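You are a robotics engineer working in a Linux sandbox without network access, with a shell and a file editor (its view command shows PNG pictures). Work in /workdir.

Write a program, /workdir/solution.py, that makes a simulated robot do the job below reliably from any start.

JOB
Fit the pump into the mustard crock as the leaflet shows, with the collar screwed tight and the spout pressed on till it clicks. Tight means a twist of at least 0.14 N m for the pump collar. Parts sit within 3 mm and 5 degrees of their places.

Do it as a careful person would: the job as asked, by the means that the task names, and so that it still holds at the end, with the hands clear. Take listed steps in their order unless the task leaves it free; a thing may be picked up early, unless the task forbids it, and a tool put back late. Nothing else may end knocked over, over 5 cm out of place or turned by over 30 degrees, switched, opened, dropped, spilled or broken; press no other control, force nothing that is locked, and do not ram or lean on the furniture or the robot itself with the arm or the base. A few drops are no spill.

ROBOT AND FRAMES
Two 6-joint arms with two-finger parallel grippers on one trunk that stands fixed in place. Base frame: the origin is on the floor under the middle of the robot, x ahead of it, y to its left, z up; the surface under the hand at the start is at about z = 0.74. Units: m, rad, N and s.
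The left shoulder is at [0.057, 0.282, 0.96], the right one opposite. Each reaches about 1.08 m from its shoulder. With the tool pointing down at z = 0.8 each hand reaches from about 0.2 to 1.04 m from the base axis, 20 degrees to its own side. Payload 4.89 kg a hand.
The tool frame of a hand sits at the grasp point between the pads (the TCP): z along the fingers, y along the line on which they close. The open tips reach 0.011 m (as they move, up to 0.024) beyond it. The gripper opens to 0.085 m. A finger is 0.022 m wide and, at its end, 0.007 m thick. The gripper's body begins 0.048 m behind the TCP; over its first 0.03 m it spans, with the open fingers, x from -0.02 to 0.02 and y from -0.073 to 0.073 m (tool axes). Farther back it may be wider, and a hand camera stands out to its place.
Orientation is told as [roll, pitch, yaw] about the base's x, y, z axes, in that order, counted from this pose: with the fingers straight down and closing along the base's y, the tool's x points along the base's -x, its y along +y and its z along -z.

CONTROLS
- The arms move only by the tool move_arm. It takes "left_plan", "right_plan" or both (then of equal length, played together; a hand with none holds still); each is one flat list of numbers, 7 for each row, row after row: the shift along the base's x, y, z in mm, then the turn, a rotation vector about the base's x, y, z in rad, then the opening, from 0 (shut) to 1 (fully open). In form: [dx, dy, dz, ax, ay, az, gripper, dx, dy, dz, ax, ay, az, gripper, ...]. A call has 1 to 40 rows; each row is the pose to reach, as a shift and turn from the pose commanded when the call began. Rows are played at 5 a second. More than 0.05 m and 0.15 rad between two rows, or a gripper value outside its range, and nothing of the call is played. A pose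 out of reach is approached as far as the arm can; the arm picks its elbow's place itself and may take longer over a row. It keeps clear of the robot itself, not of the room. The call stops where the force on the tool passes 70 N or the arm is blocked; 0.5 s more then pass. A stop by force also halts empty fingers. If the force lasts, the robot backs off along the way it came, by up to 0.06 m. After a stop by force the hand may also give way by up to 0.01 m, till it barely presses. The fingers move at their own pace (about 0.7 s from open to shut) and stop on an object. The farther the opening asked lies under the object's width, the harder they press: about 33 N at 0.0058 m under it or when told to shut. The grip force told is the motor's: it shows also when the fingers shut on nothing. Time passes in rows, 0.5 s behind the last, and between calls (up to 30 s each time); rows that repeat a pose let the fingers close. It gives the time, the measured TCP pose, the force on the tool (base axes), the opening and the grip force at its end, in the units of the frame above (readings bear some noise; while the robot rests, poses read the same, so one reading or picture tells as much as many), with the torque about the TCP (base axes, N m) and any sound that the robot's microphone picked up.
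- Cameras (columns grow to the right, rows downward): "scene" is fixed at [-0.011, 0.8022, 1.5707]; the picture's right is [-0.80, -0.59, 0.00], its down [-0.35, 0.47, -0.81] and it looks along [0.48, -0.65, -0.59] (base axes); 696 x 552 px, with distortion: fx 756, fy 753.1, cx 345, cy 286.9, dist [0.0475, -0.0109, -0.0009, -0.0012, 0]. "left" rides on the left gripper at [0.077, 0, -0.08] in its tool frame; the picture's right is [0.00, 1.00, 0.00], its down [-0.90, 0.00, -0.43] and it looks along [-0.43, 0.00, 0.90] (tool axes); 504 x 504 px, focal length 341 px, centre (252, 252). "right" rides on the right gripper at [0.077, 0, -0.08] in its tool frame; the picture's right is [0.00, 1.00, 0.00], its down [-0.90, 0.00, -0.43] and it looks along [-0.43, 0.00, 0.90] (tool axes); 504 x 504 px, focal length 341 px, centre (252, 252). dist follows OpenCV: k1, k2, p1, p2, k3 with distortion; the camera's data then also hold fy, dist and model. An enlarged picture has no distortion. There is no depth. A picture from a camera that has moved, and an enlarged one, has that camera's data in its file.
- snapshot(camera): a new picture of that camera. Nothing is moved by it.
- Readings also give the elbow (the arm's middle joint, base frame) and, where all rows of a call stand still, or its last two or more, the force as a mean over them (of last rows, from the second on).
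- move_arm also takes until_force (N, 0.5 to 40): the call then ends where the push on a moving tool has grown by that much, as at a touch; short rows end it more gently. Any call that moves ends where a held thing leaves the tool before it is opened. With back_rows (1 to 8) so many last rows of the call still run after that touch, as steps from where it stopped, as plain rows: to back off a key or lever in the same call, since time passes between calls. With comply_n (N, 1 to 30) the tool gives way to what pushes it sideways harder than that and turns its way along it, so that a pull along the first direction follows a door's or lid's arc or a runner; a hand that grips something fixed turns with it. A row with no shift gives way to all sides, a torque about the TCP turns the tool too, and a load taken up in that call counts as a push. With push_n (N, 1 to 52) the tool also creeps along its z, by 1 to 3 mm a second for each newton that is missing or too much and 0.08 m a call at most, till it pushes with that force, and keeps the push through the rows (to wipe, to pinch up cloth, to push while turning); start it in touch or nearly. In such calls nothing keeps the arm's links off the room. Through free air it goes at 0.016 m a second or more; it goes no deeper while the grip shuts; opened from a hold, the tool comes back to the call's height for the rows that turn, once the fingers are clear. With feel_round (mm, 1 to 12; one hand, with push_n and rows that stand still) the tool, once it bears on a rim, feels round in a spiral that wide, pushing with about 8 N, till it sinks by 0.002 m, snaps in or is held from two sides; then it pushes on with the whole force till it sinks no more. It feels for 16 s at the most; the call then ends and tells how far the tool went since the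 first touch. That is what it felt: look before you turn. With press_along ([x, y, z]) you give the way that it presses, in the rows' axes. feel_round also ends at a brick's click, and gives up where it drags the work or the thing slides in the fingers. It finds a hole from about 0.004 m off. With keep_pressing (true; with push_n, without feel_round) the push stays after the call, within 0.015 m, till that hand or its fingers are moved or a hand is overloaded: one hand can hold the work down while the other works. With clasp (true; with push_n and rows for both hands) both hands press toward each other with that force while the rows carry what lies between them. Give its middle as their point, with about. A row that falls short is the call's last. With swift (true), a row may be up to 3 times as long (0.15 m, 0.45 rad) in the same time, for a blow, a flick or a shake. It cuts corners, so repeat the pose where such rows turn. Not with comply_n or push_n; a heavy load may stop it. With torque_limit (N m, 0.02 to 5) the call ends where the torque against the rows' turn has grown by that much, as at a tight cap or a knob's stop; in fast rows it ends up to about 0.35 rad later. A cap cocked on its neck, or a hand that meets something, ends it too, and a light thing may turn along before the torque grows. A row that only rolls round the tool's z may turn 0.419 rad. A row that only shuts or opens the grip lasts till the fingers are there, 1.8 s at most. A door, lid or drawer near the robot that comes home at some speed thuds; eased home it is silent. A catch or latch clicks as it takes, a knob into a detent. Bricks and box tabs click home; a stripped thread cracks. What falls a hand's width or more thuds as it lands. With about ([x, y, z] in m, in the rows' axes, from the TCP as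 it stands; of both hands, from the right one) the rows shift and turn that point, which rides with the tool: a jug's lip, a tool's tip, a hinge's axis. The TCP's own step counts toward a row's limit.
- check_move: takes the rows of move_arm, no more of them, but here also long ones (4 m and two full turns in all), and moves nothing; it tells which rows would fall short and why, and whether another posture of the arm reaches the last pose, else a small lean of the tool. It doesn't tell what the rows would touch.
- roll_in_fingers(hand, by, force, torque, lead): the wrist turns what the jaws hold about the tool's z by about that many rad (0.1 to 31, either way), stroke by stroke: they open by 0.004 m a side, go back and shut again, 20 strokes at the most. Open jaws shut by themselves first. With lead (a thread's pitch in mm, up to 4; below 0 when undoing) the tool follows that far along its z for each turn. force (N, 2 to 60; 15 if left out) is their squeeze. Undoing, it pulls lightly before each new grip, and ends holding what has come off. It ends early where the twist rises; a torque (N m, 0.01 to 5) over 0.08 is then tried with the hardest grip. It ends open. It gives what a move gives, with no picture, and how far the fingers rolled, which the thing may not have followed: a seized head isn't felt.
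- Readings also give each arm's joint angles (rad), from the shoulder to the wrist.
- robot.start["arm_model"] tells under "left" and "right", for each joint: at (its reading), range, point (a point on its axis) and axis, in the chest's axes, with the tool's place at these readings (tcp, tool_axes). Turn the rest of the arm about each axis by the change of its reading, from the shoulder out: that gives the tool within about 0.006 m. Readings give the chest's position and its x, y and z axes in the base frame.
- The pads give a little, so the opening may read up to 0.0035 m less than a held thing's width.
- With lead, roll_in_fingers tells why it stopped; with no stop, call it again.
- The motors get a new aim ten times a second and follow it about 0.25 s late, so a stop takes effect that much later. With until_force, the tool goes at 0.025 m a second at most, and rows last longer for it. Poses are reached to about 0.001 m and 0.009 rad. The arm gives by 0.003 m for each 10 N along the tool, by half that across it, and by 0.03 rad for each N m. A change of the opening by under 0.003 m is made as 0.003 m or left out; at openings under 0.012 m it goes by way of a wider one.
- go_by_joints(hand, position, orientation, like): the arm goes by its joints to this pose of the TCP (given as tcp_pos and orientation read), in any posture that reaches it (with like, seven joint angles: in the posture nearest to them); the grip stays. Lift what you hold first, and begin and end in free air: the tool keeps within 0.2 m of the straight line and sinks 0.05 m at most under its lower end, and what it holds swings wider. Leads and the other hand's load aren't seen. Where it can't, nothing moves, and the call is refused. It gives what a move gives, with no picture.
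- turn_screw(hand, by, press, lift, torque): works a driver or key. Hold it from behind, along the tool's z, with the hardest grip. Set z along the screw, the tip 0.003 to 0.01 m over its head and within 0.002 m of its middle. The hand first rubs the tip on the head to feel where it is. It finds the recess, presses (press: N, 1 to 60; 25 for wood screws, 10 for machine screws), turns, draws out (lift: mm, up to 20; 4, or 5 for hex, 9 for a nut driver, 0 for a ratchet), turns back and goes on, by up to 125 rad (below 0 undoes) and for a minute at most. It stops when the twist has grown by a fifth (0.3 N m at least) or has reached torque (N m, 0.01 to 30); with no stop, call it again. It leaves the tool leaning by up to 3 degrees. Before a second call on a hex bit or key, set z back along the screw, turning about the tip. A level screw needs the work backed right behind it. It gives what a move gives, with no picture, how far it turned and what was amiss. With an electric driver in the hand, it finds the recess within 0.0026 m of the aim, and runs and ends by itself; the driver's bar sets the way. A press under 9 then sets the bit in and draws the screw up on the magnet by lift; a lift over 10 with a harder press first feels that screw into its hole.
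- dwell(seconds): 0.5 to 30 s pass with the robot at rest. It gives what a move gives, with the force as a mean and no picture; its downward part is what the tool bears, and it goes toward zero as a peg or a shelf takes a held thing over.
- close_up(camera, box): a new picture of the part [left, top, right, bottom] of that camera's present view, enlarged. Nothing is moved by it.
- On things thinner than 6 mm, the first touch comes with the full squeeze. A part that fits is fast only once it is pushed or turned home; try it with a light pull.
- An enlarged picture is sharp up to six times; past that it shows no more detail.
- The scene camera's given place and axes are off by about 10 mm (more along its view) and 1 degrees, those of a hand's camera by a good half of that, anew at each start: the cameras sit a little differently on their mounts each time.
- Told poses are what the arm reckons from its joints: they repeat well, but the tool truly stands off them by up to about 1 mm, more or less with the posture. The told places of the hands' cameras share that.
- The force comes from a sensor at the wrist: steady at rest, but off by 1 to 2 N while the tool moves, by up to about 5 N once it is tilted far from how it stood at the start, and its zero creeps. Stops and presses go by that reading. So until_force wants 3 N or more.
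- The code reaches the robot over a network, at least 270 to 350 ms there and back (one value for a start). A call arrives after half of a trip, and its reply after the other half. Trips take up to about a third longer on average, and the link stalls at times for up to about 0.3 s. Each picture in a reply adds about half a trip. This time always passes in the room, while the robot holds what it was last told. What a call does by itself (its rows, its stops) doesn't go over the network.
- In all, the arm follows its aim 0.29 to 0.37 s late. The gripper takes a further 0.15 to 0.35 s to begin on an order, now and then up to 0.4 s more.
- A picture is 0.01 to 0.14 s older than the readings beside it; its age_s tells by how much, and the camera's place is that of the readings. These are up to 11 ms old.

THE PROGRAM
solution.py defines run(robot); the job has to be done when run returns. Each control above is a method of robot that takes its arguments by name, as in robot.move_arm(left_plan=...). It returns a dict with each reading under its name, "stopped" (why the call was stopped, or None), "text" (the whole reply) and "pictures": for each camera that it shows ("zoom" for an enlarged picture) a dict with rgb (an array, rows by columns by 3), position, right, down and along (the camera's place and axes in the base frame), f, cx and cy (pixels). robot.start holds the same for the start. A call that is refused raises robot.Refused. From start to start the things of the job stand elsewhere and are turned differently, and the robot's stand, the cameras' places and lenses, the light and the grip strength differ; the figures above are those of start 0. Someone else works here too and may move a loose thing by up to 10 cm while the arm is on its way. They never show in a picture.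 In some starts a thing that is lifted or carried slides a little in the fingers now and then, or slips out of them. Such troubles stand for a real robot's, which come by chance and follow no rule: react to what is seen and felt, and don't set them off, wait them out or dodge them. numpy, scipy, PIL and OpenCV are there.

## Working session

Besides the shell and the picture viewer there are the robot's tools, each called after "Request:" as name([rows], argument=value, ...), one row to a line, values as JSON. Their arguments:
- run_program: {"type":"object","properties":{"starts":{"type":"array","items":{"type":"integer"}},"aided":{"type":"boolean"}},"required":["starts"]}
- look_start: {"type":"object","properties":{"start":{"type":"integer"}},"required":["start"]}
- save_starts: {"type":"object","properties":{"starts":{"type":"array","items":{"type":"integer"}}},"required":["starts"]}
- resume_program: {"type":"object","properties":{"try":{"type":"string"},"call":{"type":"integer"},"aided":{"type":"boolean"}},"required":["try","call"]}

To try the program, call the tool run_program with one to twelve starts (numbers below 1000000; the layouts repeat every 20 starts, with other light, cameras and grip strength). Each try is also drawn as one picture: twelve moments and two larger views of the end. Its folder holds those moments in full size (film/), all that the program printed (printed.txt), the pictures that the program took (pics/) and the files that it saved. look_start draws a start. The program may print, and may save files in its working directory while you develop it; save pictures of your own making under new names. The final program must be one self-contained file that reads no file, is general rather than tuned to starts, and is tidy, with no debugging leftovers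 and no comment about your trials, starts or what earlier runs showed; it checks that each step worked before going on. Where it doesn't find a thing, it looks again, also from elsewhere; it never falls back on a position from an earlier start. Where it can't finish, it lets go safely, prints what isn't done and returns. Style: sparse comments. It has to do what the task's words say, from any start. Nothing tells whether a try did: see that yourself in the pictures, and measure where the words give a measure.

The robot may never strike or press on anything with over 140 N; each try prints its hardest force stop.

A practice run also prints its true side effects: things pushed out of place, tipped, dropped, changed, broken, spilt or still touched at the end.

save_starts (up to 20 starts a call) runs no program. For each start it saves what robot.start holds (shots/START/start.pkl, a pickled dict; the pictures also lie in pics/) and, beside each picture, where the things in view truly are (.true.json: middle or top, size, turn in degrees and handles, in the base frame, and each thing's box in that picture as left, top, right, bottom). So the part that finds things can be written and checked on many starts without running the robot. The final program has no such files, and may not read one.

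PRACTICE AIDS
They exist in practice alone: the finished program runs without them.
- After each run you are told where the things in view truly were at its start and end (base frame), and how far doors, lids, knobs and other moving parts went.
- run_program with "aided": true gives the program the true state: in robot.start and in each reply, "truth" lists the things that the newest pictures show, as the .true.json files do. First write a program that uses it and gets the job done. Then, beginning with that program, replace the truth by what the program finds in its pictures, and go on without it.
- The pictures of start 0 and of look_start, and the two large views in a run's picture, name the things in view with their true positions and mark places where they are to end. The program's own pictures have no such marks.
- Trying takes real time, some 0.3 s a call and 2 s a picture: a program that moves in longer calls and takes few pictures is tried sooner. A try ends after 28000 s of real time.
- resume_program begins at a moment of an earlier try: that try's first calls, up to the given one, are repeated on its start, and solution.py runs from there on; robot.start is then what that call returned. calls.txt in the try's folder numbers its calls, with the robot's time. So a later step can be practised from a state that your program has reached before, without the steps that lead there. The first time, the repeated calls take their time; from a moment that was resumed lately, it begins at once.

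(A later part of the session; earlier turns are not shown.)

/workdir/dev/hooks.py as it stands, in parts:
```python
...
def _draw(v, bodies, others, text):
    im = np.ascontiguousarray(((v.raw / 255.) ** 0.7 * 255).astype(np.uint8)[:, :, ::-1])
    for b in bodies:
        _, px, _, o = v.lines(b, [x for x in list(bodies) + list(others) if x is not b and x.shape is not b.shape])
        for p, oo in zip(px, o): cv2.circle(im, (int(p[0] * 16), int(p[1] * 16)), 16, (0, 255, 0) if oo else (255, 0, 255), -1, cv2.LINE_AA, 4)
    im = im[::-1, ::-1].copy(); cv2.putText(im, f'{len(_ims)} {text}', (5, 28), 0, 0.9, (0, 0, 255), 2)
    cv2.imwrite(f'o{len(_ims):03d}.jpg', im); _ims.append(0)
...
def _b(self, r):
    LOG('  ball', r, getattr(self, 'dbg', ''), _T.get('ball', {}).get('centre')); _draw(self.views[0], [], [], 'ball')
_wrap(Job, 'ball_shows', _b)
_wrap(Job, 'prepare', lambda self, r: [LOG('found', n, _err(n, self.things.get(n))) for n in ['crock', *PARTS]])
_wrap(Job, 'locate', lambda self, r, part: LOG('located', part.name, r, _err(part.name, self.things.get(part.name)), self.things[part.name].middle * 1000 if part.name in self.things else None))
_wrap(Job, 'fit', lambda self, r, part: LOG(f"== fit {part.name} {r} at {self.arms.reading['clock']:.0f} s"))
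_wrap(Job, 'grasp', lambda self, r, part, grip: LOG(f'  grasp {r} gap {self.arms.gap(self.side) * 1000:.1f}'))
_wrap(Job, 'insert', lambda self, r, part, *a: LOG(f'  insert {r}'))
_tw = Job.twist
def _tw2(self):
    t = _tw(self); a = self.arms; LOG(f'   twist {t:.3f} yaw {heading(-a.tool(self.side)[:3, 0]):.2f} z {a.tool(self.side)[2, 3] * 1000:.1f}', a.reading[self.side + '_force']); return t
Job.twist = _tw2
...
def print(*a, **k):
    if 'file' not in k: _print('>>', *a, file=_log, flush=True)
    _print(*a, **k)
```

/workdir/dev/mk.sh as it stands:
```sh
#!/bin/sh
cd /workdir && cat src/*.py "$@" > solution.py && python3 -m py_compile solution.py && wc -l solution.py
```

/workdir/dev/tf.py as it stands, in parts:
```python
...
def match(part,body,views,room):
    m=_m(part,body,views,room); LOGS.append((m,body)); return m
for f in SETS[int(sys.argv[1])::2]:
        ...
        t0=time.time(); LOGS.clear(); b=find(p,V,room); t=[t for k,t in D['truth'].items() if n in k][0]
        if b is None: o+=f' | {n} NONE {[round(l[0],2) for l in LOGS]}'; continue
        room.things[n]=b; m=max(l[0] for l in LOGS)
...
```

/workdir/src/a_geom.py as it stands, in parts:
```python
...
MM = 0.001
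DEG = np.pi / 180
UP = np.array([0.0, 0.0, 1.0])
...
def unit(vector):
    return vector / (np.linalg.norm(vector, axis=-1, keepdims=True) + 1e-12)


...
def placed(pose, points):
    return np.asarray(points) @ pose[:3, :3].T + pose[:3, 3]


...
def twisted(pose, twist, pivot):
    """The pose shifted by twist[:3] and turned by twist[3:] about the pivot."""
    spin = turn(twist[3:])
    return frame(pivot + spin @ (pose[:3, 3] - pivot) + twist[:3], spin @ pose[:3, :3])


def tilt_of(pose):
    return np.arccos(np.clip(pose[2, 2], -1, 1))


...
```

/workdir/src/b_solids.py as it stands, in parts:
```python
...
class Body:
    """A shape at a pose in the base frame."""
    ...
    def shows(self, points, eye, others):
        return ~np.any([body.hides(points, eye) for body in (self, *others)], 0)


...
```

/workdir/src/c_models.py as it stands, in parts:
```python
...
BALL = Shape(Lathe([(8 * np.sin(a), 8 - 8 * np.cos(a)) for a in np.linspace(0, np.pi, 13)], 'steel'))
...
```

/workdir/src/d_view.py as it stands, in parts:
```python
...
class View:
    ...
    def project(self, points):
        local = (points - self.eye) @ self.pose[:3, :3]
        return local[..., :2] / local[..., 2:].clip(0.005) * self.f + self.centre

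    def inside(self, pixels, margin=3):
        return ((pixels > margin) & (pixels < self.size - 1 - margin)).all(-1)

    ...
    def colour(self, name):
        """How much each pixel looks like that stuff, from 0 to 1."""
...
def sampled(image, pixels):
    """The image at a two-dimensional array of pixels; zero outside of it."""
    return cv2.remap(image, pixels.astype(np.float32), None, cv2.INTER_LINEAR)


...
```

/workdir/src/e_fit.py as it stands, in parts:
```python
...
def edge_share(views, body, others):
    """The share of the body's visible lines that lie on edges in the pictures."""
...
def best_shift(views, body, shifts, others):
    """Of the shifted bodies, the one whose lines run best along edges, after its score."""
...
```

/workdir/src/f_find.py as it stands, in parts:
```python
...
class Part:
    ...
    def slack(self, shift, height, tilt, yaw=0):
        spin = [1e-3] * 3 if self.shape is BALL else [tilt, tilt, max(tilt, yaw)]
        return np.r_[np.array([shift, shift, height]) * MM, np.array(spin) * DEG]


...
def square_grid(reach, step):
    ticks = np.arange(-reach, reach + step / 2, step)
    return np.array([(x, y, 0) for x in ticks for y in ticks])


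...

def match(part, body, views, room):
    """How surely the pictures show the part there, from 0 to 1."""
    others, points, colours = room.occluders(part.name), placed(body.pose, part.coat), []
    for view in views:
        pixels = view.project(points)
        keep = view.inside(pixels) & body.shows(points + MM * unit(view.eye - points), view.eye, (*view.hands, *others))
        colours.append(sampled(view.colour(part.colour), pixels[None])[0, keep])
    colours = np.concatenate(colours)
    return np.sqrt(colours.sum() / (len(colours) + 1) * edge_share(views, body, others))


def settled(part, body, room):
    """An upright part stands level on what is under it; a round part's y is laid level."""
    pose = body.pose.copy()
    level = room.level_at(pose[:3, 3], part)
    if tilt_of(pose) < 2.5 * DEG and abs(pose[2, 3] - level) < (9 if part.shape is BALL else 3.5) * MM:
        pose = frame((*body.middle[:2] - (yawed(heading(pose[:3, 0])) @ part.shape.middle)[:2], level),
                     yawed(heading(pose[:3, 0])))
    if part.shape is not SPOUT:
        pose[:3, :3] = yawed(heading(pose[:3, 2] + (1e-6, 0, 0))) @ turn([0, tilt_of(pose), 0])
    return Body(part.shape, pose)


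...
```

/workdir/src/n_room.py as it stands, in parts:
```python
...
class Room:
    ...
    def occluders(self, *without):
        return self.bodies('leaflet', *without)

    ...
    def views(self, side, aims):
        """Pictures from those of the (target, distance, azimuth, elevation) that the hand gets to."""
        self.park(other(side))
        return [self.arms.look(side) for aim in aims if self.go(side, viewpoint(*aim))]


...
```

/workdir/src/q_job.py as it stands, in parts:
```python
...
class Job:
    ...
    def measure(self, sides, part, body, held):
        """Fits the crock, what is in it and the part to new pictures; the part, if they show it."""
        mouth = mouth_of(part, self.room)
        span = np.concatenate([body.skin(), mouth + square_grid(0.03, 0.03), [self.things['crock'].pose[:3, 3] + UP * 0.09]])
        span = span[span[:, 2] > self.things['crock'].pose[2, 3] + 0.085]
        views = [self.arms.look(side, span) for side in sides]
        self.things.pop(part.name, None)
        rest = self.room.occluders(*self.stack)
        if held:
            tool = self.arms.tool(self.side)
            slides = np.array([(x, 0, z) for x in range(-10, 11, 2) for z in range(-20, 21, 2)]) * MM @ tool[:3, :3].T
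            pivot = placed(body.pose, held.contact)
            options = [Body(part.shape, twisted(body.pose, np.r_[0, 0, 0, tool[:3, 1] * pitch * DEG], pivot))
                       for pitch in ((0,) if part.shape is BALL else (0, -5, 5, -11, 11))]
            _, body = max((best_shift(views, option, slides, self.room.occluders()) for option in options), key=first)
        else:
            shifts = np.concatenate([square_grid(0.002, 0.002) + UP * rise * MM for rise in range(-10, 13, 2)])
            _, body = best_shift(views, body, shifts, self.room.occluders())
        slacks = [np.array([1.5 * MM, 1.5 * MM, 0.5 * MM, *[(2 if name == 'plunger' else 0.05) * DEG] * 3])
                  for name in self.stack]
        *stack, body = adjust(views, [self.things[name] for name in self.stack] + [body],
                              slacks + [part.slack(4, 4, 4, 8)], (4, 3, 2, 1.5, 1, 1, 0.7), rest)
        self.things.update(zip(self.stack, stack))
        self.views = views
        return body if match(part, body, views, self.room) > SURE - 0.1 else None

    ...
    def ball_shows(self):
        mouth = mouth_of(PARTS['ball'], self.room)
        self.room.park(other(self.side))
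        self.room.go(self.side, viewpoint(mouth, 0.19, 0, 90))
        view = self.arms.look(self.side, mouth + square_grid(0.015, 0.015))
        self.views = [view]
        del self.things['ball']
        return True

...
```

```bash
cd /workdir; python3 - <<'E'
p='src/f_find.py'; s=open(p).read()
old=s[s.index('def match('):s.index('def settled(')]
new='''def match(part, body, views, room):
    """How surely the pictures show the part there, from 0 to 1."""
    others, points = room.occluders(part.name), placed(body.pose, part.coat)
    found = total = 0
    for view in views:
        seen = body.shows(points + MM * unit(view.eye - points), view.eye, (*view.hands, *others))
        pixels = view.project(points)
        pixels = pixels[seen & view.inside(pixels)]
        if len(pixels):
            found += sampled(view.colour(part.colour), 0.75 * pixels[None] + 0.25 * pixels.mean(0)).sum()
            total += len(pixels)
    match.c = found / (total + 1); match.e = edge_share(views, body, others)
    return np.sqrt(found / (total + 1) * edge_share(views, body, others))


'''
s=s.replace(old,new)
open(p,'w').write(s)
s=open('dev/tf.py').read()
s=s.replace("LOGS.append((m,body))","LOGS.append((m,body,match.c,match.e))")
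s=s.replace("""        if b is None: o+=""","""        if n=='plunger': print(o[:3],[(round(float(l[2]),2),round(float(l[3]),2),int(tilt_of(l[1].pose)/DEG)) for l in sorted(LOGS,key=first)[::-1][:4]])
        if b is None: o+=""")
open('dev/tf.py','w').write(s)
E
export OMP_NUM_THREADS=1; (python3 dev/tf.py 0 plunger & python3 dev/tf.py 1 plunger; wait)
```

```text
1 | [(0.74, 0.79, 93), (0.31, 0.26, 0), (0.02, 0.26, 179)]
1 | bar 0.86/0.37 1.1 1s | spo 0.90/0.00 1.0 y0.1 2s | col 0.88/0.00 0.9 1s | plu 0.77/0.29 LY t94/94 1s | bal 0.81/0.00 1.0 0s
3 | [(0.88, 0.89, 0), (0.8, 0.63, 94), (0.67, 0.68, 1), (0.75, 0.48, 90)]
3 | bar 0.88/0.54 0.7 2s | spo 0.89/0.00 0.8 y-0.3 2s | col 0.92/0.00 0.4 1s | plu 0.89/0.71 0.9 2s | bal 0.86/0.00 0.8 0s
10  [(0.95, 0.92, 0), (0.84, 0.77, 0), (0.84, 0.66, 97), (0.77, 0.42, 94)]
10 | bar 0.92/0.34 0.9 1s | spo 0.91/0.00 1.0 y0.4 2s | col 0.90/0.00 1.0 1s | plu 0.93/0.74 0.9 2s | bal 0.91/0.00 0.8 0s
11  [(0.92, 0.91, 0), (0.69, 0.49, 96), (0.13, 0.44, 179)]
11 | bar 0.90/0.00 1.1 2s | spo 0.92/0.00 LY t86/86 2s | col 0.89/0.00 0.5 1s | plu 0.92/0.58 0.9 1s | bal 0.90/0.00 1.2 0s
13  [(0.91, 0.89, 0), (0.75, 0.71, 0), (0.82, 0.56, 94), (0.81, 0.56, 90)]
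13 | bar 0.86/0.36 1.1 1s | spo 0.91/0.00 1.0 y-0.3 2s | col 0.90/0.00 0.5 1s | plu 0.90/0.68 1.2 2s | bal 0.86/0.00 0.5 0s
14  [(0.94, 0.89, 0), (0.72, 0.71, 109), (0.66, 0.74, 0), (0.74, 0.49, 101)]
14 | bar 0.89/0.00 0.6 2s | spo 0.89/0.00 0.7 y-0.1 2s | col 0.87/0.00 0.8 1s | plu 0.91/0.71 0.3 2s | bal 0.88/0.00 1.1 0s
15  [(0.95, 0.87, 0), (0.85, 0.44, 91), (0.06, 0.29, 176)]
15 | bar 0.86/0.00 0.4 2s | spo 0.88/0.00 1.6 y0.1 2s | col 0.83/0.00 1.3 1s | plu 0.91/0.61 0.5 1s | bal 0.75/0.22 1.2 1s
17  [(0.85, 0.9, 0), (0.75, 0.76, 0), (0.67, 0.66, 102), (0.72, 0.35, 94)]
17 | bar 0.90/0.42 1.1 1s | spo 0.86/0.00 LY t87/86 2s | col 0.88/0.00 1.5 1s | plu 0.88/0.66 1.1 2s | bal 0.85/0.00 1.6 0s
18  [(0.94, 0.88, 0), (0.77, 0.57, 96), (0.14, 0.29, 179)]
18 | bar 0.91/0.42 0.4 1s | spo 0.90/0.00 0.3 y-0.3 2s | col 0.87/0.00 0.8 1s | plu 0.91/0.66 0.1 1s | bal 0.86/0.00 1.0 0s
2 | [(0.97, 0.92, 0), (0.92, 0.77, 0), (0.78, 0.58, 97), (0.79, 0.41, 92)]
2 | bar 0.87/0.51 0.7 2s | spo 0.88/0.00 0.8 y0.2 2s | col 0.88/0.00 1.0 1s | plu 0.94/0.67 0.9 2s | bal 0.88/0.00 1.9 0s
7 | [(0.65, 0.85, 94), (0.55, 0.37, 93), (0.44, 0.33, 92), (0.36, 0.36, 1)]
7 | bar 0.90/0.38 1.7 1s | spo 0.89/0.00 1.2 y-0.2 2s | col 0.90/0.00 1.0 1s | plu 0.74/0.45 LY t94/94 4s | bal 0.89/0.00 1.6 0s
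5 | [(0.48, 0.78, 92), (0.78, 0.3, 2), (0.63, 0.26, 1), (0.69, 0.22, 97)]
5 | bar 0.83/0.45 1.2 2s | spo 0.89/0.00 1.0 y0.0 2s | col 0.87/0.00 0.7 1s | plu 0.62/0.48 LY t93/94 4s | bal 0.79/0.00 1.0 0s
```

```bash
cd /workdir; sed -i '/match.c = found/d' src/f_find.py; sed -i 's/LOGS.append((m,body,match.c,match.e))/LOGS.append((m,body,m,m))/; /^        if n==.plunger.: print/d' dev/tf.py
cat > dev/ov.py <<'E'
import cv2,numpy as np,sys,glob
d=sorted(glob.glob('/workdir/runs/'+sys.argv[1]+'_*'))[0]
ids=[]
for a in sys.argv[2:]:
    ids+=list(range(int(a.split('-')[0]),int(a.split('-')[1])+1)) if '-' in a else [int(a)]
ims=[cv2.imread(f'{d}/o{i:03d}.jpg') for i in ids]; ims=[i for i in ims if i is not None]
nc=min(len(ims),5 if len(ims)>8 else 4); S=min(504,1500//nc); nr=(len(ims)+nc-1)//nc
W=np.zeros((nr*S,nc*S,3),np.uint8)
for k,i in enumerate(ims): W[k//nc*S:k//nc*S+S,k%nc*S:k%nc*S+S]=cv2.resize(i,(S,S),interpolation=cv2.INTER_AREA)
cv2.imwrite('/tmp/a.png',W)
E
dev/mk.sh dev/hooks.py
```

```text
1563 solution.py
```

Request:
run_program(starts=[3], aided=true)

```text
start 3: the program ran to its end; ended at 481 s after 292 calls; force stops 0; side effects: none; picture: runs/015_start3/film.png
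truly, at the start (base frame, m): pump barrel middle [0.691, 0.03, 0.805], turned 41.0 degrees; valve ball middle [0.532, 0.025, 0.767], turned -90.0 degrees; pump plunger middle [0.539, 0.138, 0.798], turned -131.0 degrees; pump collar middle [0.631, -0.326, 0.769], turned 65.0 degrees; pump spout middle [0.485, -0.263, 0.767], turned -113.0 degrees; mustard crock middle [0.592, -0.115, 0.809], turned -90.0 degrees; blue prep board middle [0.592, -0.115, 0.771], turned -90.0 degrees; mustard pump leaflet middle [0.833, -0.061, 0.873], turned -90.0 degrees
truly, at the end (base frame, m): pump barrel middle [0.592, -0.115, 0.828], turned 41.0 degrees; pump plunger middle [0.592, -0.115, 0.873], turned -130.0 degrees; pump collar middle [0.631, -0.326, 0.769], turned 65.0 degrees; pump spout middle [0.485, -0.263, 0.767], turned -113.0 degrees
plunger: it is not in its seat; trying again
Stopped: the plunger was not found. Not done: fit the plunger, fit the collar, screw the collar tight, fit the spout, press the spout on
```

```bash
cd /workdir; cut -c1-200 runs/015_start3/log.txt | tail -n +14; python3 dev/ov.py 015 8-27
```

```text
  insert None
  measure o6 seat barrel 2 m0.78 e0.86 moved [ 1.  -0.3 -1. ] 0.3 off [ 1.  -0.5 -0.8] err [-0.8 -0.4  0.9] tilt 0.4/0 | crock e0.72 err [-0.6 -0.1  1.4] t
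== fit barrel None at 118 s
plan ball left w16 open 36 pick lean 0 x [-1.  0.  0.] z [ 0.  0. -1.] place lean 0 x [-1. -0.  0.] z [ 0.  0. -1.] 0.8s
  glance o8 ball m0.81 e0.68 err [-1.  -0.   0.2] tilt 0.0/0
  glance o9 ball m0.90 e0.84 err [-0.5  0.4  0.2] tilt 0.0/0
  grasp None gap 16.0
  measure o10 held ball 2 m0.74 e0.75 moved [ 4.2 -0.5 -3.4] 0.0 off [ 4.1 -0.7 31.1] err [ 3.1 -0.5 -3.3] tilt 0.5/1 | crock e0.66 err [-0.4 -0.   1.1] t
  measure o12 held ball 2 m0.88 e0.86 moved [-0.9  0.   0.8] 0.0 off [-0.9  0.3  8.5] err [ 2.3 -0.6 -1.9] tilt 0.5/1 | crock e0.68 err [-0.1 -0.1  1.2] t
  insert None
  ball True  [0.592, -0.114, 0.81]
== fit ball None at 170 s
plan plunger left w12 open 32 pick lean 0 x [-1.  0.  0.] z [ 0.  0. -1.] place lean 0 x [-1. -0.  0.] z [ 0.  0. -1.] 1.0s
  glance o15 plunger m0.94 e0.92 err [-0.5  0.1  0.2] tilt 0.2/0
  glance o16 plunger m0.92 e0.92 err [-0.1 -0.   0.3] tilt 0.2/0
  grasp None gap 12.0
  measure o17 held plunger 2 m0.92 e0.90 moved [ 0.8 -0.3  0.1] 0.2 off [ 1.1 -1.2 35.3] err [ 0.1 -0.4  0.8] tilt 0.4/0 | crock e0.80 err [0.3 0.2 0.9] tilt
  measure o19 held plunger 2 m0.89 e0.88 moved [ 0.1  0.1 -0.1] 0.1 off [0.2 0.9 7.2] err [-0.2  0.1  0.7] tilt 0.3/0 | crock e0.77 err [0.  0.1 0.9] tilt
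   [208] stop left stopped in row 17 (left hand): the force on the to None [ 590.6 -115.2  919.6] [0.1, 0.0, 0.5] -0.01
  insert None
  measure o21 seat plunger 2 m0.00 e0.92 moved [ 0.3 -1.   0.3] 0.3 off [-0.  -0.5 -0.1] err [-0.1 -0.6  0.8] tilt 0.1/0 | crock e0.69 err [-0.4 -0.2  1.2] t
>> plunger: it is not in its seat; trying again
located plunger the plunger was not found  None
== fit plunger the plunger was not found at 472 s
>> Stopped: the plunger was not found. Not done: fit the plunger, fit the collar, screw the collar tight, fit the spout, press the spout on[ WARN:0@0.026] global loadsave.cpp:275 findDecoder imread_('/workdir/runs/015_start3/o023.jpg'): can't open/read file: check file path/integrity
[ WARN:0@0.026] global loadsave.cpp:275 findDecoder imread_('/workdir/runs/015_start3/o024.jpg'): can't open/read file: check file path/integrity
[ WARN:0@0.026] global loadsave.cpp:275 findDecoder imread_('/workdir/runs/015_start3/o025.jpg'): can't open/read file: check file path/integrity
[ WARN:0@0.026] global loadsave.cpp:275 findDecoder imread_('/workdir/runs/015_start3/o026.jpg'): can't open/read file: check file path/integrity
[ WARN:0@0.026] global loadsave.cpp:275 findDecoder imread_('/workdir/runs/015_start3/o027.jpg'): can't open/read file: check file path/integrity
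```

View /tmp/a.png

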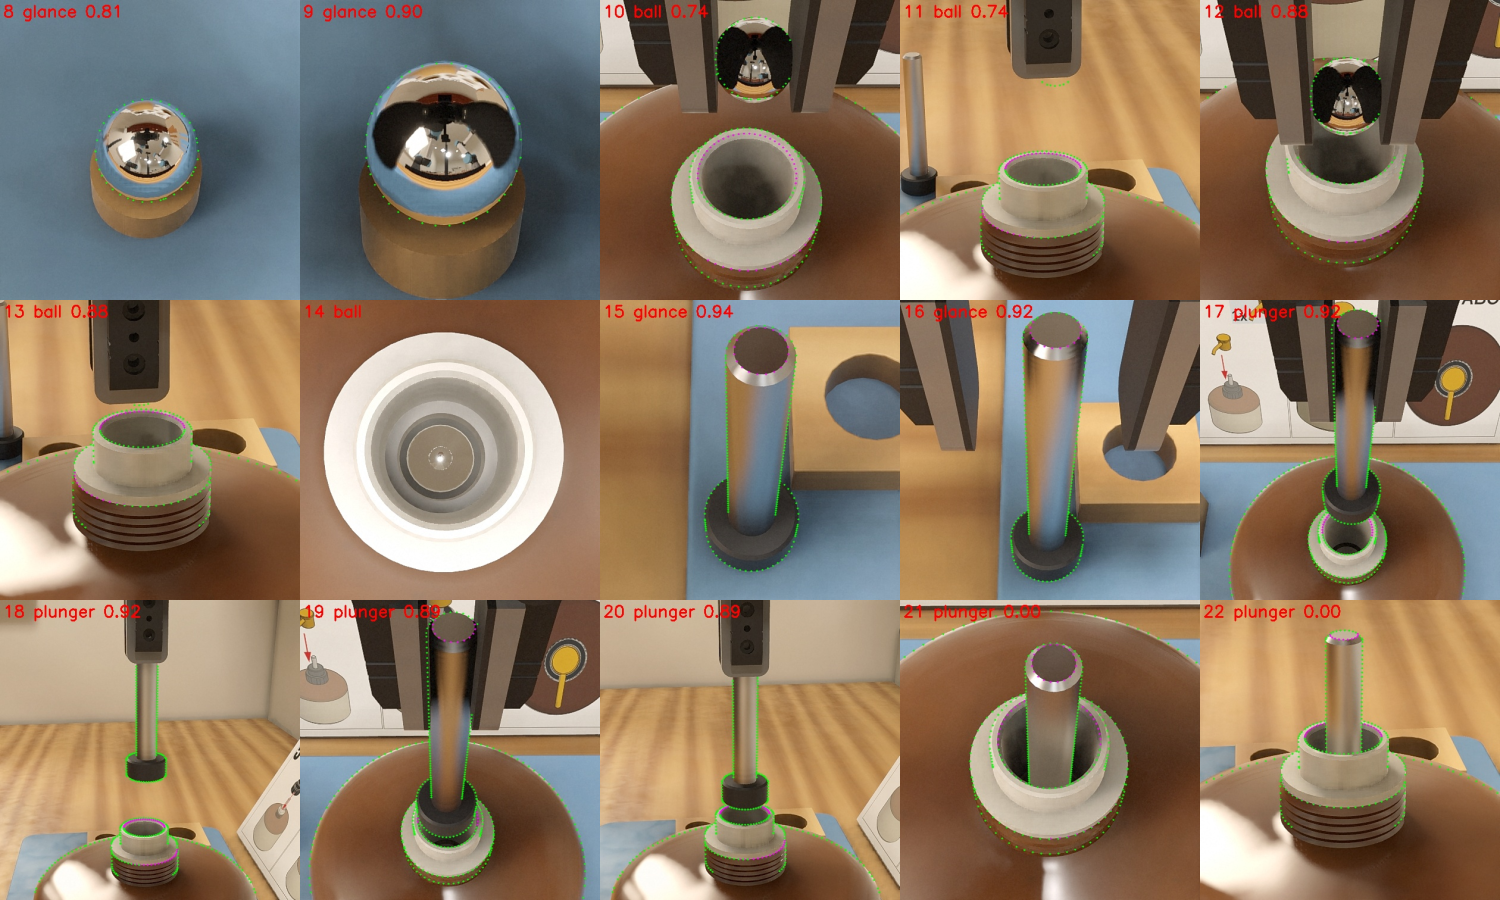

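```bash
cd /workdir; python3 - <<'E'
p='src/f_find.py'; s=open(p).read()
s=s.replace("np.sqrt(found / (total + 1) * edge_share(views, body, others))","np.sqrt((found + 0.7) / (total + 1) * edge_share(views, body, others))")
open(p,'w').write(s)
p='src/q_job.py'; s=open(p).read()
old=s[s.index("        if held:\n            tool"):s.index("        slacks = [np.array([1.5")]
new='''        slack = part.slack(1 if part.shape is BALL else 4, 4, 4, 8)
        if part.shape is BALL:
            _, body = best_shift(views, body, np.arange(-8, 3)[:, None] * UP * MM, self.room.occluders())
        elif held:
            tool = self.arms.tool(self.side)
            slides = np.array([(x, 0, z) for x in range(-10, 11, 2) for z in range(-20, 21, 2)]) * MM @ tool[:3, :3].T
            pivot = placed(body.pose, held.contact)
            options = [Body(part.shape, twisted(body.pose, np.r_[0, 0, 0, tool[:3, 1] * pitch * DEG], pivot))
                       for pitch in (0, -5, 5, -11, 11)]
            _, body = max((best_shift(views, option, slides, self.room.occluders()) for option in options), key=first)
        else:
            shifts = np.concatenate([square_grid(0.002, 0.002) + UP * rise * MM for rise in range(-10, 13, 2)])
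            _, body = best_shift(views, body, shifts, self.room.occluders())
'''
s=s.replace(old,new).replace("slacks + [part.slack(4, 4, 4, 8)]","slacks + [slack]")
s=s.replace("        del self.things['ball']\n        return True","        self.things.pop('ball', None)\n        return True")
open(p,'w').write(s)
p='dev/hooks.py'; s=open(p).read()
s=s.replace("""_draw(self.views[0], [], [], 'ball')
""","""_draw(self.views[0], [], [], 'ball')
    v = self.views[0]; pickle.dump(dict(rgb=v.raw, f=v.f, cx=v.centre[0] + .5, cy=v.centre[1] + .5, pose=v.pose, barrel=self.things['barrel'].pose, truth=dict(_T)), open(f'bore{len(_ims)}.pkl', 'wb'))
_fit = Job.fit
def _fit2(self, part):
    if part.name == 'ball':
        b = self.things.get('ball'); self.ball_shows()
        if b: self.things['ball'] = b
    return _fit(self, part)
Job.fit = _fit2
""")
open(p,'w').write(s)
E
dev/mk.sh dev/hooks.py
```

```text
1574 solution.py
```

Request:
run_program(starts=[3], aided=true)

```text
start 3: the program ran to its end; ended at 506 s after 269 calls; force stops 0; side effects: none; picture: runs/016_start3/film.png
truly, at the start (base frame, m): pump barrel middle [0.691, 0.03, 0.805], turned 41.0 degrees; valve ball middle [0.532, 0.025, 0.767], turned -90.0 degrees; pump plunger middle [0.539, 0.138, 0.798], turned -131.0 degrees; pump collar middle [0.631, -0.326, 0.769], turned 65.0 degrees; pump spout middle [0.485, -0.263, 0.767], turned -113.0 degrees; mustard crock middle [0.592, -0.115, 0.809], turned -90.0 degrees; blue prep board middle [0.592, -0.115, 0.771], turned -90.0 degrees; mustard pump leaflet middle [0.833, -0.061, 0.873], turned -90.0 degrees
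truly, at the end (base frame, m): pump barrel middle [0.59, -0.111, 0.828], turned 37.0 degrees; valve ball middle [0.59, -0.111, 0.81], turned 17.0 degrees; pump plunger middle [0.589, -0.111, 0.873], turned -134.0 degrees; pump collar middle [0.59, -0.112, 0.872], turned 58.0 degrees; pump spout middle [0.566, -0.111, 0.92], turned -90.0 degrees
The pump is fitted.
```

```bash
cd /workdir; cut -c1-190 runs/016_start3/log.txt | tail -n +17 | grep -v "glance"; python3 dev/ov.py 016 8 15 24-45 2>/dev/null
```

```text
  ball True  [0.532, 0.025, 0.767]
plan ball left w16 open 36 pick lean 0 x [-1.  0.  0.] z [ 0.  0. -1.] place lean 0 x [-1. -0.  0.] z [ 0.  0. -1.] 1.0s
  grasp None gap 16.0
  measure o11 held ball 2 m0.86 e0.86 moved [ 0.3 -0.4 -0.3] 0.0 off [ 0.6 -0.3 34.2] err [-0.3 -0.9  0.7] tilt 0.3/0 | crock e0.65 err [-0.5 -0.3  1.3] t
  measure o13 held ball 2 m0.89 e0.86 moved [ 0.1  0.1 -0.4] 0.0 off [0.4 0.2 6.8] err [ 0.3 -0.6  0.2] tilt 0.3/0 | crock e0.68 err [-0.5 -0.4  1.2] t
  insert None
  ball True  [0.591, -0.115, 0.81]
== fit ball None at 178 s
plan plunger left w12 open 32 pick lean 0 x [-1.  0.  0.] z [ 0.  0. -1.] place lean 0 x [-1. -0.  0.] z [ 0.  0. -1.] 1.1s
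  grasp None gap 12.0
  measure o18 held plunger 2 m0.94 e0.93 moved [ 0.1 -0.3  0.2] 0.1 off [ 0.  -0.9 34.6] err [-0.1 -0.5  1.1] tilt 0.4/0 | crock e0.80 err [ 0.2 -0.2  1. ] t
  measure o20 held plunger 2 m0.90 e0.89 moved [0.  0.  0.2] 0.1 off [ 0.2 -1.   7.6] err [ 0.2 -0.7  1.1] tilt 0.4/0 | crock e0.78 err [ 0.1 -0.1  1. ] t
   [216] stop left stopped in row 17 (left hand): the force on the to None [ 591.3 -115.   919.6] [0.2, -0.1, 0.6] 0.0
  insert None
  measure o22 seat plunger 2 m0.80 e0.91 moved [-0.1  0.4  0.2] 0.5 off [ 0.1  0.4 -0.1] err [ 0.  -0.6  0.7] tilt 0.1/0 | crock e0.67 err [-0.3 -0.1  1.4] t
== fit plunger None at 221 s
plan collar right w55 open 75 pick lean 0 x [-1.  0.  0.] z [ 0.  0. -1.] place lean 0 x [-1. -0.  0.] z [ 0.  0. -1.] 1.1s
  grasp None gap 54.8
  measure o26 held collar 2 m0.87 e0.84 moved [ 0.4  0.1 -0.2] 0.5 off [-0.3 -1.1 34.5] err [-0.3 -0.2  0.8] tilt 0.5/1 | crock e0.82 err [-0.6  0.5  1.7] t
  measure o28 held collar 2 m0.84 e0.88 moved [-0.1  0.  -0.2] 0.0 off [ 0.4 -0.4  6.7] err [-0.7 -0.1  1. ] tilt 0.5/1 | crock e0.85 err [-0.8  0.8  2.4] t
   [266] stop right stopped in row 17 (right hand): the force on the t None [ 591.3 -114.3  887.5] [0.2, 0.1, 0.2] 0.02
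  insert None
  measure o30 seat collar 2 m0.91 e0.88 moved [0.4 0.1 0.4] 0.5 off [ 0.3 -0.   0.6] err [-0.2  1.   0.3] tilt 0.5/0 | crock e0.89 err [-0.7  1.   2.6] t
== fit collar None at 271 s
   twist 0.000 yaw 1.50 z 887.6 [0.5, 0.1, -0.1]
   twist 0.040 yaw -1.50 z 887.0 [0.8, -0.6, 2.5]
   twist 0.000 yaw 1.51 z 885.7 [0.6, -0.2, -0.5]
   twist 0.040 yaw -1.50 z 884.6 [0.8, -0.5, 3.0]
   twist -0.010 yaw 1.50 z 884.5 [0.4, -0.1, -0.8]
   twist 0.020 yaw -1.49 z 883.5 [2.8, -1.3, 1.6]
   twist -0.010 yaw 1.50 z 883.2 [0.7, 0.1, -0.7]
   twist 0.030 yaw -1.51 z 882.2 [1.0, -4.6, 0.2]
   twist -0.010 yaw 1.51 z 881.5 [0.6, -0.2, -0.5]
   twist 0.020 yaw -1.50 z 880.2 [3.2, -5.3, -0.6]
   twist -0.010 yaw 1.50 z 879.8 [0.7, -0.5, -0.4]
   twist 0.030 yaw -1.49 z 878.8 [-1.1, -6.5, 0.3]
   twist -0.010 yaw 1.50 z 877.9 [0.7, 0.2, -0.4]
   [399] stop right stopped in row 5 (right hand): the torque grew by  None [ 590.2 -111.7  877.9] [1.0, -0.1, -0.4] -0.09
   twist -0.090 yaw 1.06 z 877.9 [1.0, -0.1, -0.4]
   twist 0.110 yaw 0.99 z 877.9 [0.9, -0.1, -0.4]
   twist 0.110 yaw 0.95 z 877.8 [1.1, -0.1, -0.7]
   twist 0.140 yaw 0.89 z 877.8 [1.1, 0.3, -0.3]
   twist 0.020 yaw 0.85 z 877.8 [1.1, -0.2, -0.3]
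   twist 0.020 yaw 0.79 z 877.7 [1.0, 0.0, -0.4]
   twist 0.010 yaw 0.72 z 877.7 [0.9, 0.2, -0.4]
   twist 0.000 yaw 0.65 z 877.7 [0.5, 0.2, -0.7]
   twist 0.130 yaw 0.58 z 877.7 [1.1, -0.3, -0.3]
   twist 0.100 yaw 0.54 z 877.8 [0.9, 0.0, -0.4]
   twist 0.570 yaw 0.50 z 877.8 [0.8, -1.0, -0.1]
  measure o32 seat collar 2 m0.94 e0.90 moved [-1.7  2.1 -0.6] 0.3 off [ 0.4  0.2 -8.5] err [-0.1  0.3  0.1] tilt 0.3/0 | crock e0.90 err [-0.8 -0.1  2.5] t
plan spout right w36 open 56 pick lean 0 x [-1.  -0.1  0. ] z [ 0.  0. -1.] place lean 0 x [-0.9 -0.5  0. ] z [ 0.  0. -1.] 0.4s
  grasp None gap 35.6
  measure o36 held spout 2 m0.87 e0.92 moved [-0.3 -0.   0.3] 0.8 off [-0.3  0.4 34.5] err [-0.   0.4  1.3] tilt 0.7/0 yaw 0.3 | crock e0.88 err [0.1 0.3 2.1] tilt
  measure o38 held spout 2 m0.86 e0.90 moved [ 0.3 -0.  -0.2] 0.1 off [-0.5  0.8  6.3] err [-0.   0.4  0.8] tilt 0.4/0 yaw 0.3 | crock e0.89 err [0.5 0.3 1.9] tilt
   [464] stop right stopped in row 7 (right hand): the force on the to None [ 589.5 -110.5  941.1] [0.5, -0.3, 0.3] 0.01
  insert None
  measure o40 seat spout 2 m0.90 e0.84 moved [ 0.   0.5 -0.1] 0.6 off [ 0.2  0.4 -0.1] err [-0.6  0.2  1.4] tilt 0.4/0 yaw 0.4 | crock e0.90 err [0.4 0.1 1.8] tilt
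== fit spout None at 469 s
   [488] stop right stopped in row 8 (right hand): the force on the to snap [ 590.5 -110.2  941.2] [0.5, -0.2, 0.6] 0.0
  measure o42 seat spout 2 m0.90 e0.84 moved [-0.7 -0.7 -1.3] 0.7 off [ 0.1 -0.1 -1.4] err [-0.2 -0.4  1.3] tilt 0.7/0 yaw -0.1 | crock e0.91 err [-0.1  0.1  1.7] t
>> The pump is fitted.
```

View /tmp/a.png

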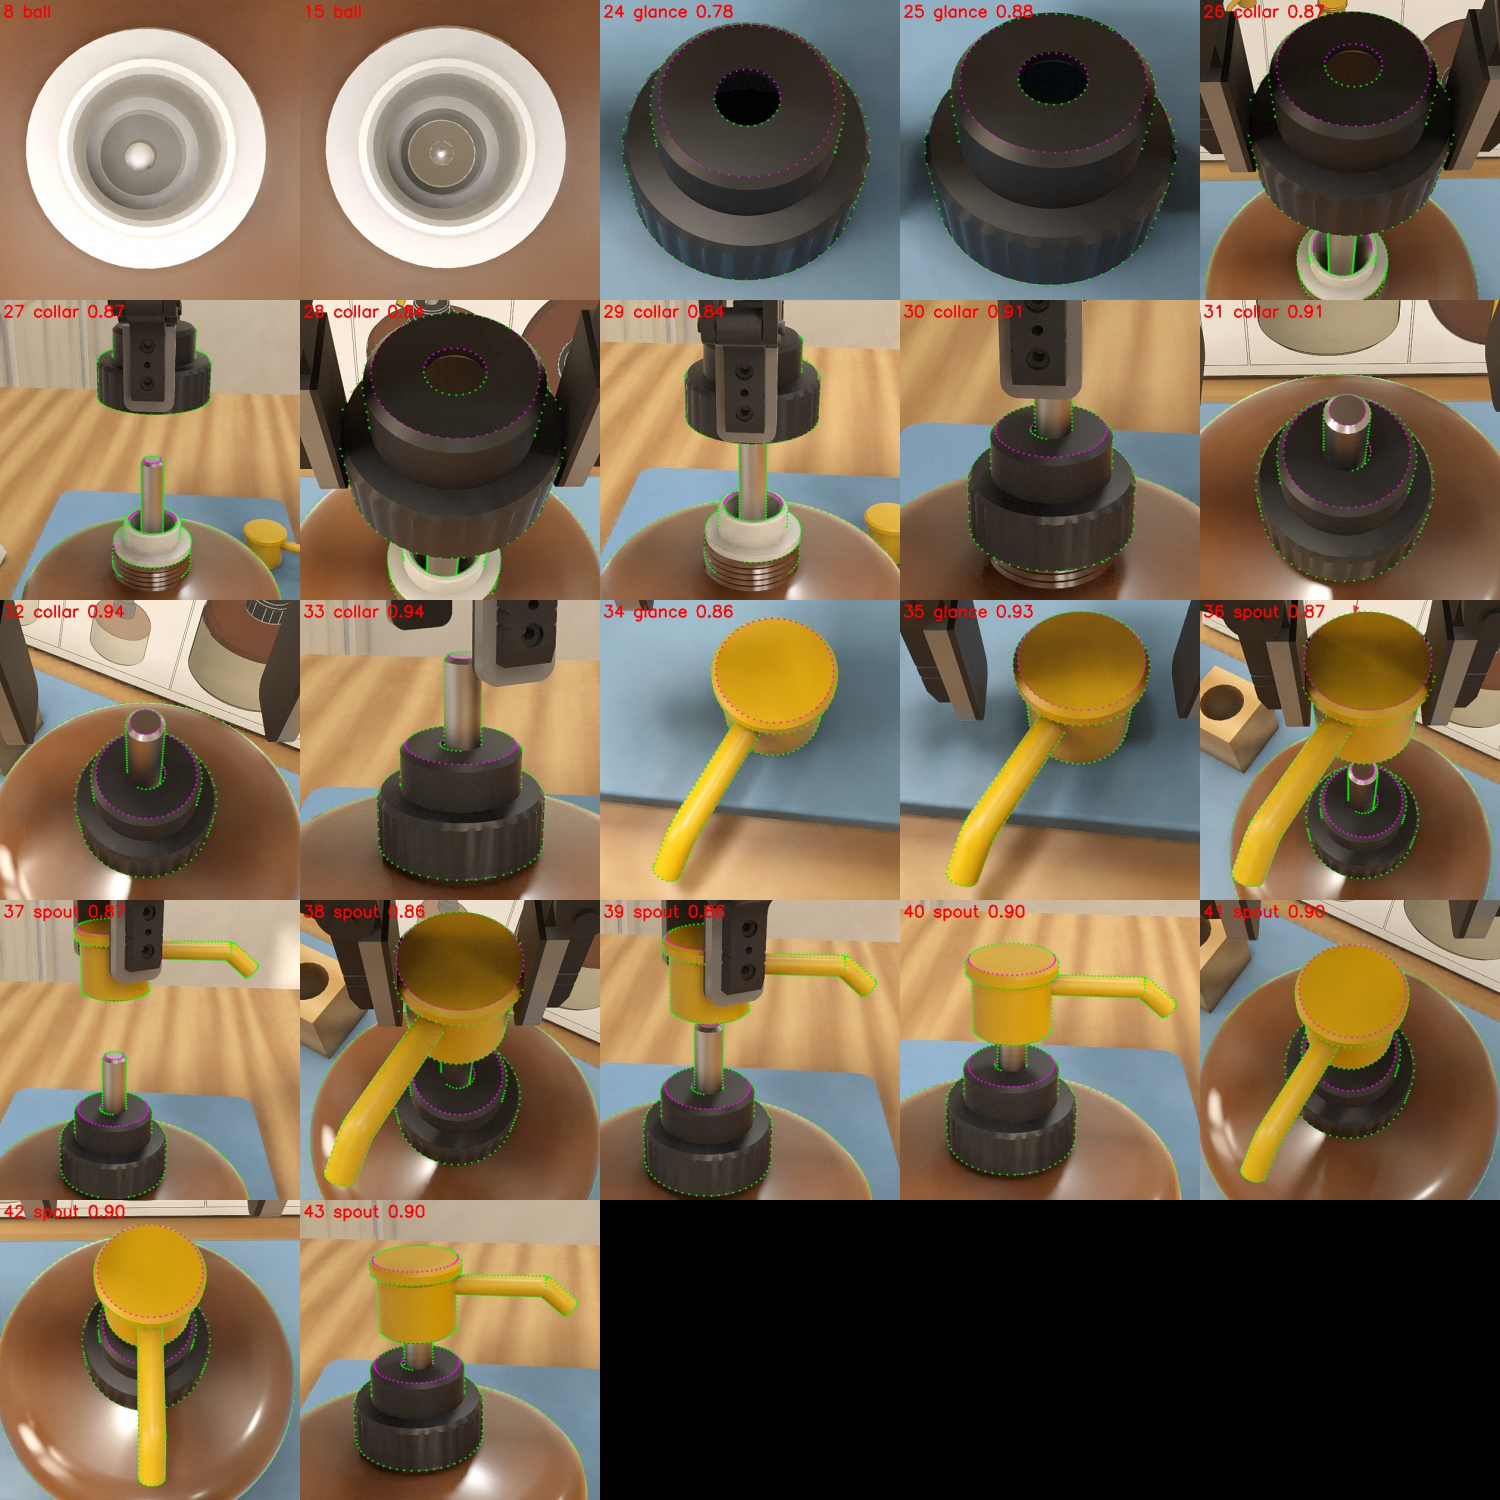

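```bash
cd /workdir; sed -n '178,235p' runs/016_start3/calls.txt | cut -c1-220; head -5 runs/016_start3/calls.txt | cut -c1-200; grep -l roll_in runs/*/solution.py
```

```text
178 285.8 s move_arm
179 294.0 s move_arm
180 296.0 s move_arm
181 301.8 s move_arm
182 303.8 s move_arm
183 311.5 s move_arm
184 313.3 s move_arm
185 319.1 s move_arm
186 321.2 s move_arm
187 328.2 s move_arm
188 330.1 s move_arm
189 335.9 s move_arm
190 338.5 s move_arm
191 345.9 s move_arm
192 348.2 s move_arm
193 354.0 s move_arm
194 356.2 s move_arm
195 364.8 s move_arm
196 367.2 s move_arm
197 372.9 s move_arm
198 375.5 s move_arm
199 385.8 s move_arm
200 388.1 s move_arm
201 393.9 s move_arm
202 395.9 s move_arm
203 398.6 s move_arm
204 400.1 s move_arm
205 401.7 s move_arm
206 403.2 s move_arm
207 404.8 s move_arm
208 406.4 s move_arm
209 408.0 s move_arm
210 409.5 s move_arm
211 411.1 s move_arm
212 412.7 s move_arm
213 414.3 s move_arm
214 416.4 s move_arm
215 418.2 s move_arm
216 419.8 s move_arm
217 420.1 s check_move
218 423.9 s move_arm
219 424.3 s close_up
220 424.8 s close_up
221 425.7 s check_move
222 429.5 s move_arm
223 429.9 s check_move
224 433.1 s move_arm
225 433.9 s check_move
226 434.3 s check_move
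227 434.6 s check_move
228 437.4 s move_arm
229 437.8 s close_up
230 439.2 s move_arm
231 442.2 s move_arm
232 442.5 s close_up
233 445.0 s move_arm
234 446.9 s move_arm
235 447.3 s check_move
1 0.2 s check_move
2 2.4 s move_arm
3 2.8 s check_move
4 4.7 s move_arm
5 5.1 s snapshot
runs/005_start0/solution.py
```

```bash
cd /workdir; cat > solution.py <<'E'
import numpy as np
def run(robot):
    def show(t,r): print(t, r['clock'], r['right_tcp_pos'], r['right_orientation'][2], r['right_force'], r['right_ft_torque'], r['right_finger_gap'], r.get('stopped'), r.get('heard'))
    show('start',robot.start); print(list(robot.start))
    for k in range(2):
        r=robot.roll_in_fingers(hand='right',by=24,lead=3,torque=0.2,force=15)
        show('roll',r); print(r['text'][:400])
        if 'twist' in r['text'][:400]: break
    r=robot.snapshot(camera='right')
    print([(t['name'],t['centre'],t['yaw']) for t in r['truth']])
E
```

```text
(no output)
```

Request:
resume_program(try="016_start3", call=177, aided=true)

```text
start 3: the program ran to its end; ended at 373 s after 3 calls; force stops 0; side effects: none; picture: runs/017_start3/film.png
truly, at the start (base frame, m): pump barrel middle [0.691, 0.03, 0.805], turned 41.0 degrees; valve ball middle [0.532, 0.025, 0.767], turned -90.0 degrees; pump plunger middle [0.539, 0.138, 0.798], turned -131.0 degrees; pump collar middle [0.631, -0.326, 0.769], turned 65.0 degrees; pump spout middle [0.485, -0.263, 0.767], turned -113.0 degrees; mustard crock middle [0.592, -0.115, 0.809], turned -90.0 degrees; blue prep board middle [0.592, -0.115, 0.771], turned -90.0 degrees; mustard pump leaflet middle [0.833, -0.061, 0.873], turned -90.0 degrees
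truly, at the end (base frame, m): pump barrel middle [0.592, -0.113, 0.828], turned 6.0 degrees; valve ball middle [0.592, -0.113, 0.81], turned -14.0 degrees; pump plunger middle [0.592, -0.113, 0.873], turned -165.0 degrees; pump collar middle [0.592, -0.114, 0.872], turned 33.0 degrees; pump spout middle [0.485, -0.263, 0.767], turned -113.0 degrees; mustard crock middle [0.592, -0.114, 0.809], turned -124.0 degrees; blue prep board middle [0.592, -0.115, 0.771], turned -90.0 degrees; mustard pump leaflet middle [0.833, -0.061, 0.873], turned -90.0 degrees
start 283.9 [0.5909, -0.1141, 0.8877] 1.504 [0.5, 0.1, -0.1] [0.01, 0.08, 0.0] 0.0664 None None
['stopped', 'text', 'clock', 'left_tcp_pos', 'left_orientation', 'left_force', 'left_ft_torque', 'left_finger_gap', 'left_gripper_force', 'left_joint angles', 'left_elbow', 'right_tcp_pos', 'right_orientation', 'right_force', 'right_ft_torque', 'right_finger_gap', 'right_gripper_force', 'right_joint angles', 'right_elbow', "right joints allow a turn about the tool's z of", 'chest position', 'chest axes', 'truth', 'pictures', 'arm_model']
roll 358.9 [0.5924, -0.1147, 0.8815] -0.817 [0.7, -0.4, -0.5] [0.08, 0.11, -0.01] 0.0692 the twist at the wrist rose to the torque asked for None
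clock: 358.9
left_tcp_pos: [0.4505, 0.42, 1.1005]
left_orientation: [0.002, 0.0, -0.004]
left_force: [-0.2, -0.5, 0.0]
left_mean force: [-0.15, -0.37, -0.21]
left_ft_torque: [0.08, -0.03, -0.02]
left_finger_gap: 0.0852
left_gripper_force: 0.0
left_joint angles: [-0.349, -0.298, 0.0, 1.929, 1.632, 1.573, -0.353]
left_elbow: [-0.055, 0.3711, 1.3662]
right_tcp_pos: [0.5924, -0.1147, 0.8815]
right_ori
roll 372.2 [0.5926, -0.1139, 0.8813] -1.006 [0.9, -0.1, -0.3] [0.03, 0.15, -0.01] 0.0684 the twist at the wrist rose to the torque asked for None
clock: 372.2
left_tcp_pos: [0.4505, 0.42, 1.1005]
left_orientation: [0.002, 0.0, -0.004]
left_force: [-0.2, -0.5, -0.4]
left_mean force: [-0.22, -0.7, -0.36]
left_ft_torque: [0.08, -0.03, -0.02]
left_finger_gap: 0.0852
left_gripper_force: 0.0
left_joint angles: [-0.349, -0.298, 0.0, 1.929, 1.632, 1.573, -0.353]
left_elbow: [-0.055, 0.3711, 1.3662]
right_tcp_pos: [0.5926, -0.1139, 0.8813]
right_ori
[('pump barrel', [0.592, -0.113, 0.828], 6.0), ('valve ball', [0.592, -0.113, 0.81], -14.0), ('pump plunger', [0.592, -0.113, 0.873], -165.0), ('pump collar', [0.592, -0.114, 0.872], 33.0), ('pump spout', [0.485, -0.263, 0.767], -113.0), ('mustard crock', [0.592, -0.114, 0.809], -124.0), ('blue prep board', [0.592, -0.115, 0.771], -90.0), ('mustard pump leaflet', [0.833, -0.061, 0.873], -90.0)]
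```

```bash
cd /workdir; cat > solution.py <<'E'
import numpy as np
def run(robot):
    def show(t,r): print(t, r['right_tcp_pos'], r['right_orientation'][2], r['right_force'], r['right_ft_torque'][2], r.get('stopped'), r.get('heard'))
    show('start',robot.start)
    for L in (0.06,0.1,0.14,0.18,0.22,0.26,0.3):
        r=robot.move_arm(right_plan=[0,0,0,0,0,0,0]*3); show(' shut',r)
        r=robot.move_arm(right_plan=[v for k in range(1,41) for v in (0,0,0,0,0,-0.02*k,0)],torque_limit=L); show(L,r)
        r=robot.move_arm(right_plan=[0,0,0,0,0,0,0.75]*3)
    r=robot.snapshot(camera='right')
    print([(t['name'],t['centre'],t['yaw']) for t in r['truth'] if 'crock' in t['name']])
E
```

```text
(no output)
```

Request:
resume_program(try="016_start3", call=201, aided=true)

```text
start 3: the program ran to its end; ended at 447 s after 22 calls; force stops 0; side effects: none; picture: runs/018_start3/film.png
truly, at the start (base frame, m): pump barrel middle [0.691, 0.03, 0.805], turned 41.0 degrees; valve ball middle [0.532, 0.025, 0.767], turned -90.0 degrees; pump plunger middle [0.539, 0.138, 0.798], turned -131.0 degrees; pump collar middle [0.631, -0.326, 0.769], turned 65.0 degrees; pump spout middle [0.485, -0.263, 0.767], turned -113.0 degrees; mustard crock middle [0.592, -0.115, 0.809], turned -90.0 degrees; blue prep board middle [0.592, -0.115, 0.771], turned -90.0 degrees; mustard pump leaflet middle [0.833, -0.061, 0.873], turned -90.0 degrees
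truly, at the end (base frame, m): pump barrel middle [0.59, -0.111, 0.828], turned 37.0 degrees; pump plunger middle [0.59, -0.111, 0.873], turned -133.0 degrees; pump collar middle [0.591, -0.112, 0.872], turned 60.0 degrees; mustard crock middle [0.591, -0.112, 0.809], turned -92.0 degrees; blue prep board middle [0.592, -0.115, 0.771], turned -90.0 degrees; mustard pump leaflet middle [0.833, -0.061, 0.873], turned -90.0 degrees
start [0.5928, -0.112, 0.878] 1.499 [0.7, 0.2, -0.4] -0.01 None None
 shut [0.5905, -0.1118, 0.8782] 1.499 [-6.9, -1.9, 1.0] -0.03 None None
0.06 [0.5907, -0.1117, 0.878] 1.101 [0.8, -0.4, -0.5] -0.07 stopped in row 21 (right hand): the torque grew by the amount asked; the commanded pose is now the measured one None
 shut [0.5907, -0.1117, 0.8782] 1.109 [0.9, -0.1, -0.4] -0.06 None None
0.1 [0.5906, -0.1117, 0.8782] 1.005 [0.8, 0.2, -0.4] -0.11 stopped in row 6 (right hand): the torque grew by the amount asked; the commanded pose is now the measured one None
 shut [0.5906, -0.1117, 0.8784] 1.01 [1.0, 0.1, -0.5] -0.01 None None
0.14 [0.5906, -0.1117, 0.8783] 0.928 [1.0, 0.5, -0.4] -0.16 stopped in row 6 (right hand): the torque grew by the amount asked; the commanded pose is now the measured one None
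 shut [0.5906, -0.1117, 0.8785] 0.939 [1.0, 0.1, -0.2] -0.01 None None
0.18 [0.5905, -0.1116, 0.8784] 0.604 [0.8, 0.2, -0.4] -0.16 stopped in row 19 (right hand): the torque grew by the amount asked; the commanded pose is now the measured one None
 shut [0.5905, -0.1116, 0.8786] 0.613 [1.0, -0.1, -0.1] -0.02 None None
0.22 [0.5905, -0.1116, 0.8786] 0.609 [-0.3, 0.0, 0.4] -0.04 stopped in row 3 (right hand): the torque grew by the amount asked; the commanded pose is now the measured one None
 shut [0.5904, -0.1118, 0.8791] 0.609 [1.4, 0.0, -0.4] 0.03 None None
0.26 [0.5904, -0.1118, 0.8792] 0.539 [0.9, -0.2, -0.1] 0.02 stopped in row 5 (right hand): the torque grew by the amount asked; the commanded pose is now the measured one None
 shut [0.5904, -0.1118, 0.8794] 0.538 [0.8, -0.1, 0.2] -0.02 None None
0.3 [0.5903, -0.1117, 0.8794] 0.532 [0.6, -0.1, -0.4] -0.04 stopped in row 3 (right hand): the torque grew by the amount asked; the commanded pose is now the measured one None
[('mustard crock', [0.591, -0.112, 0.809], -92.0)]
```

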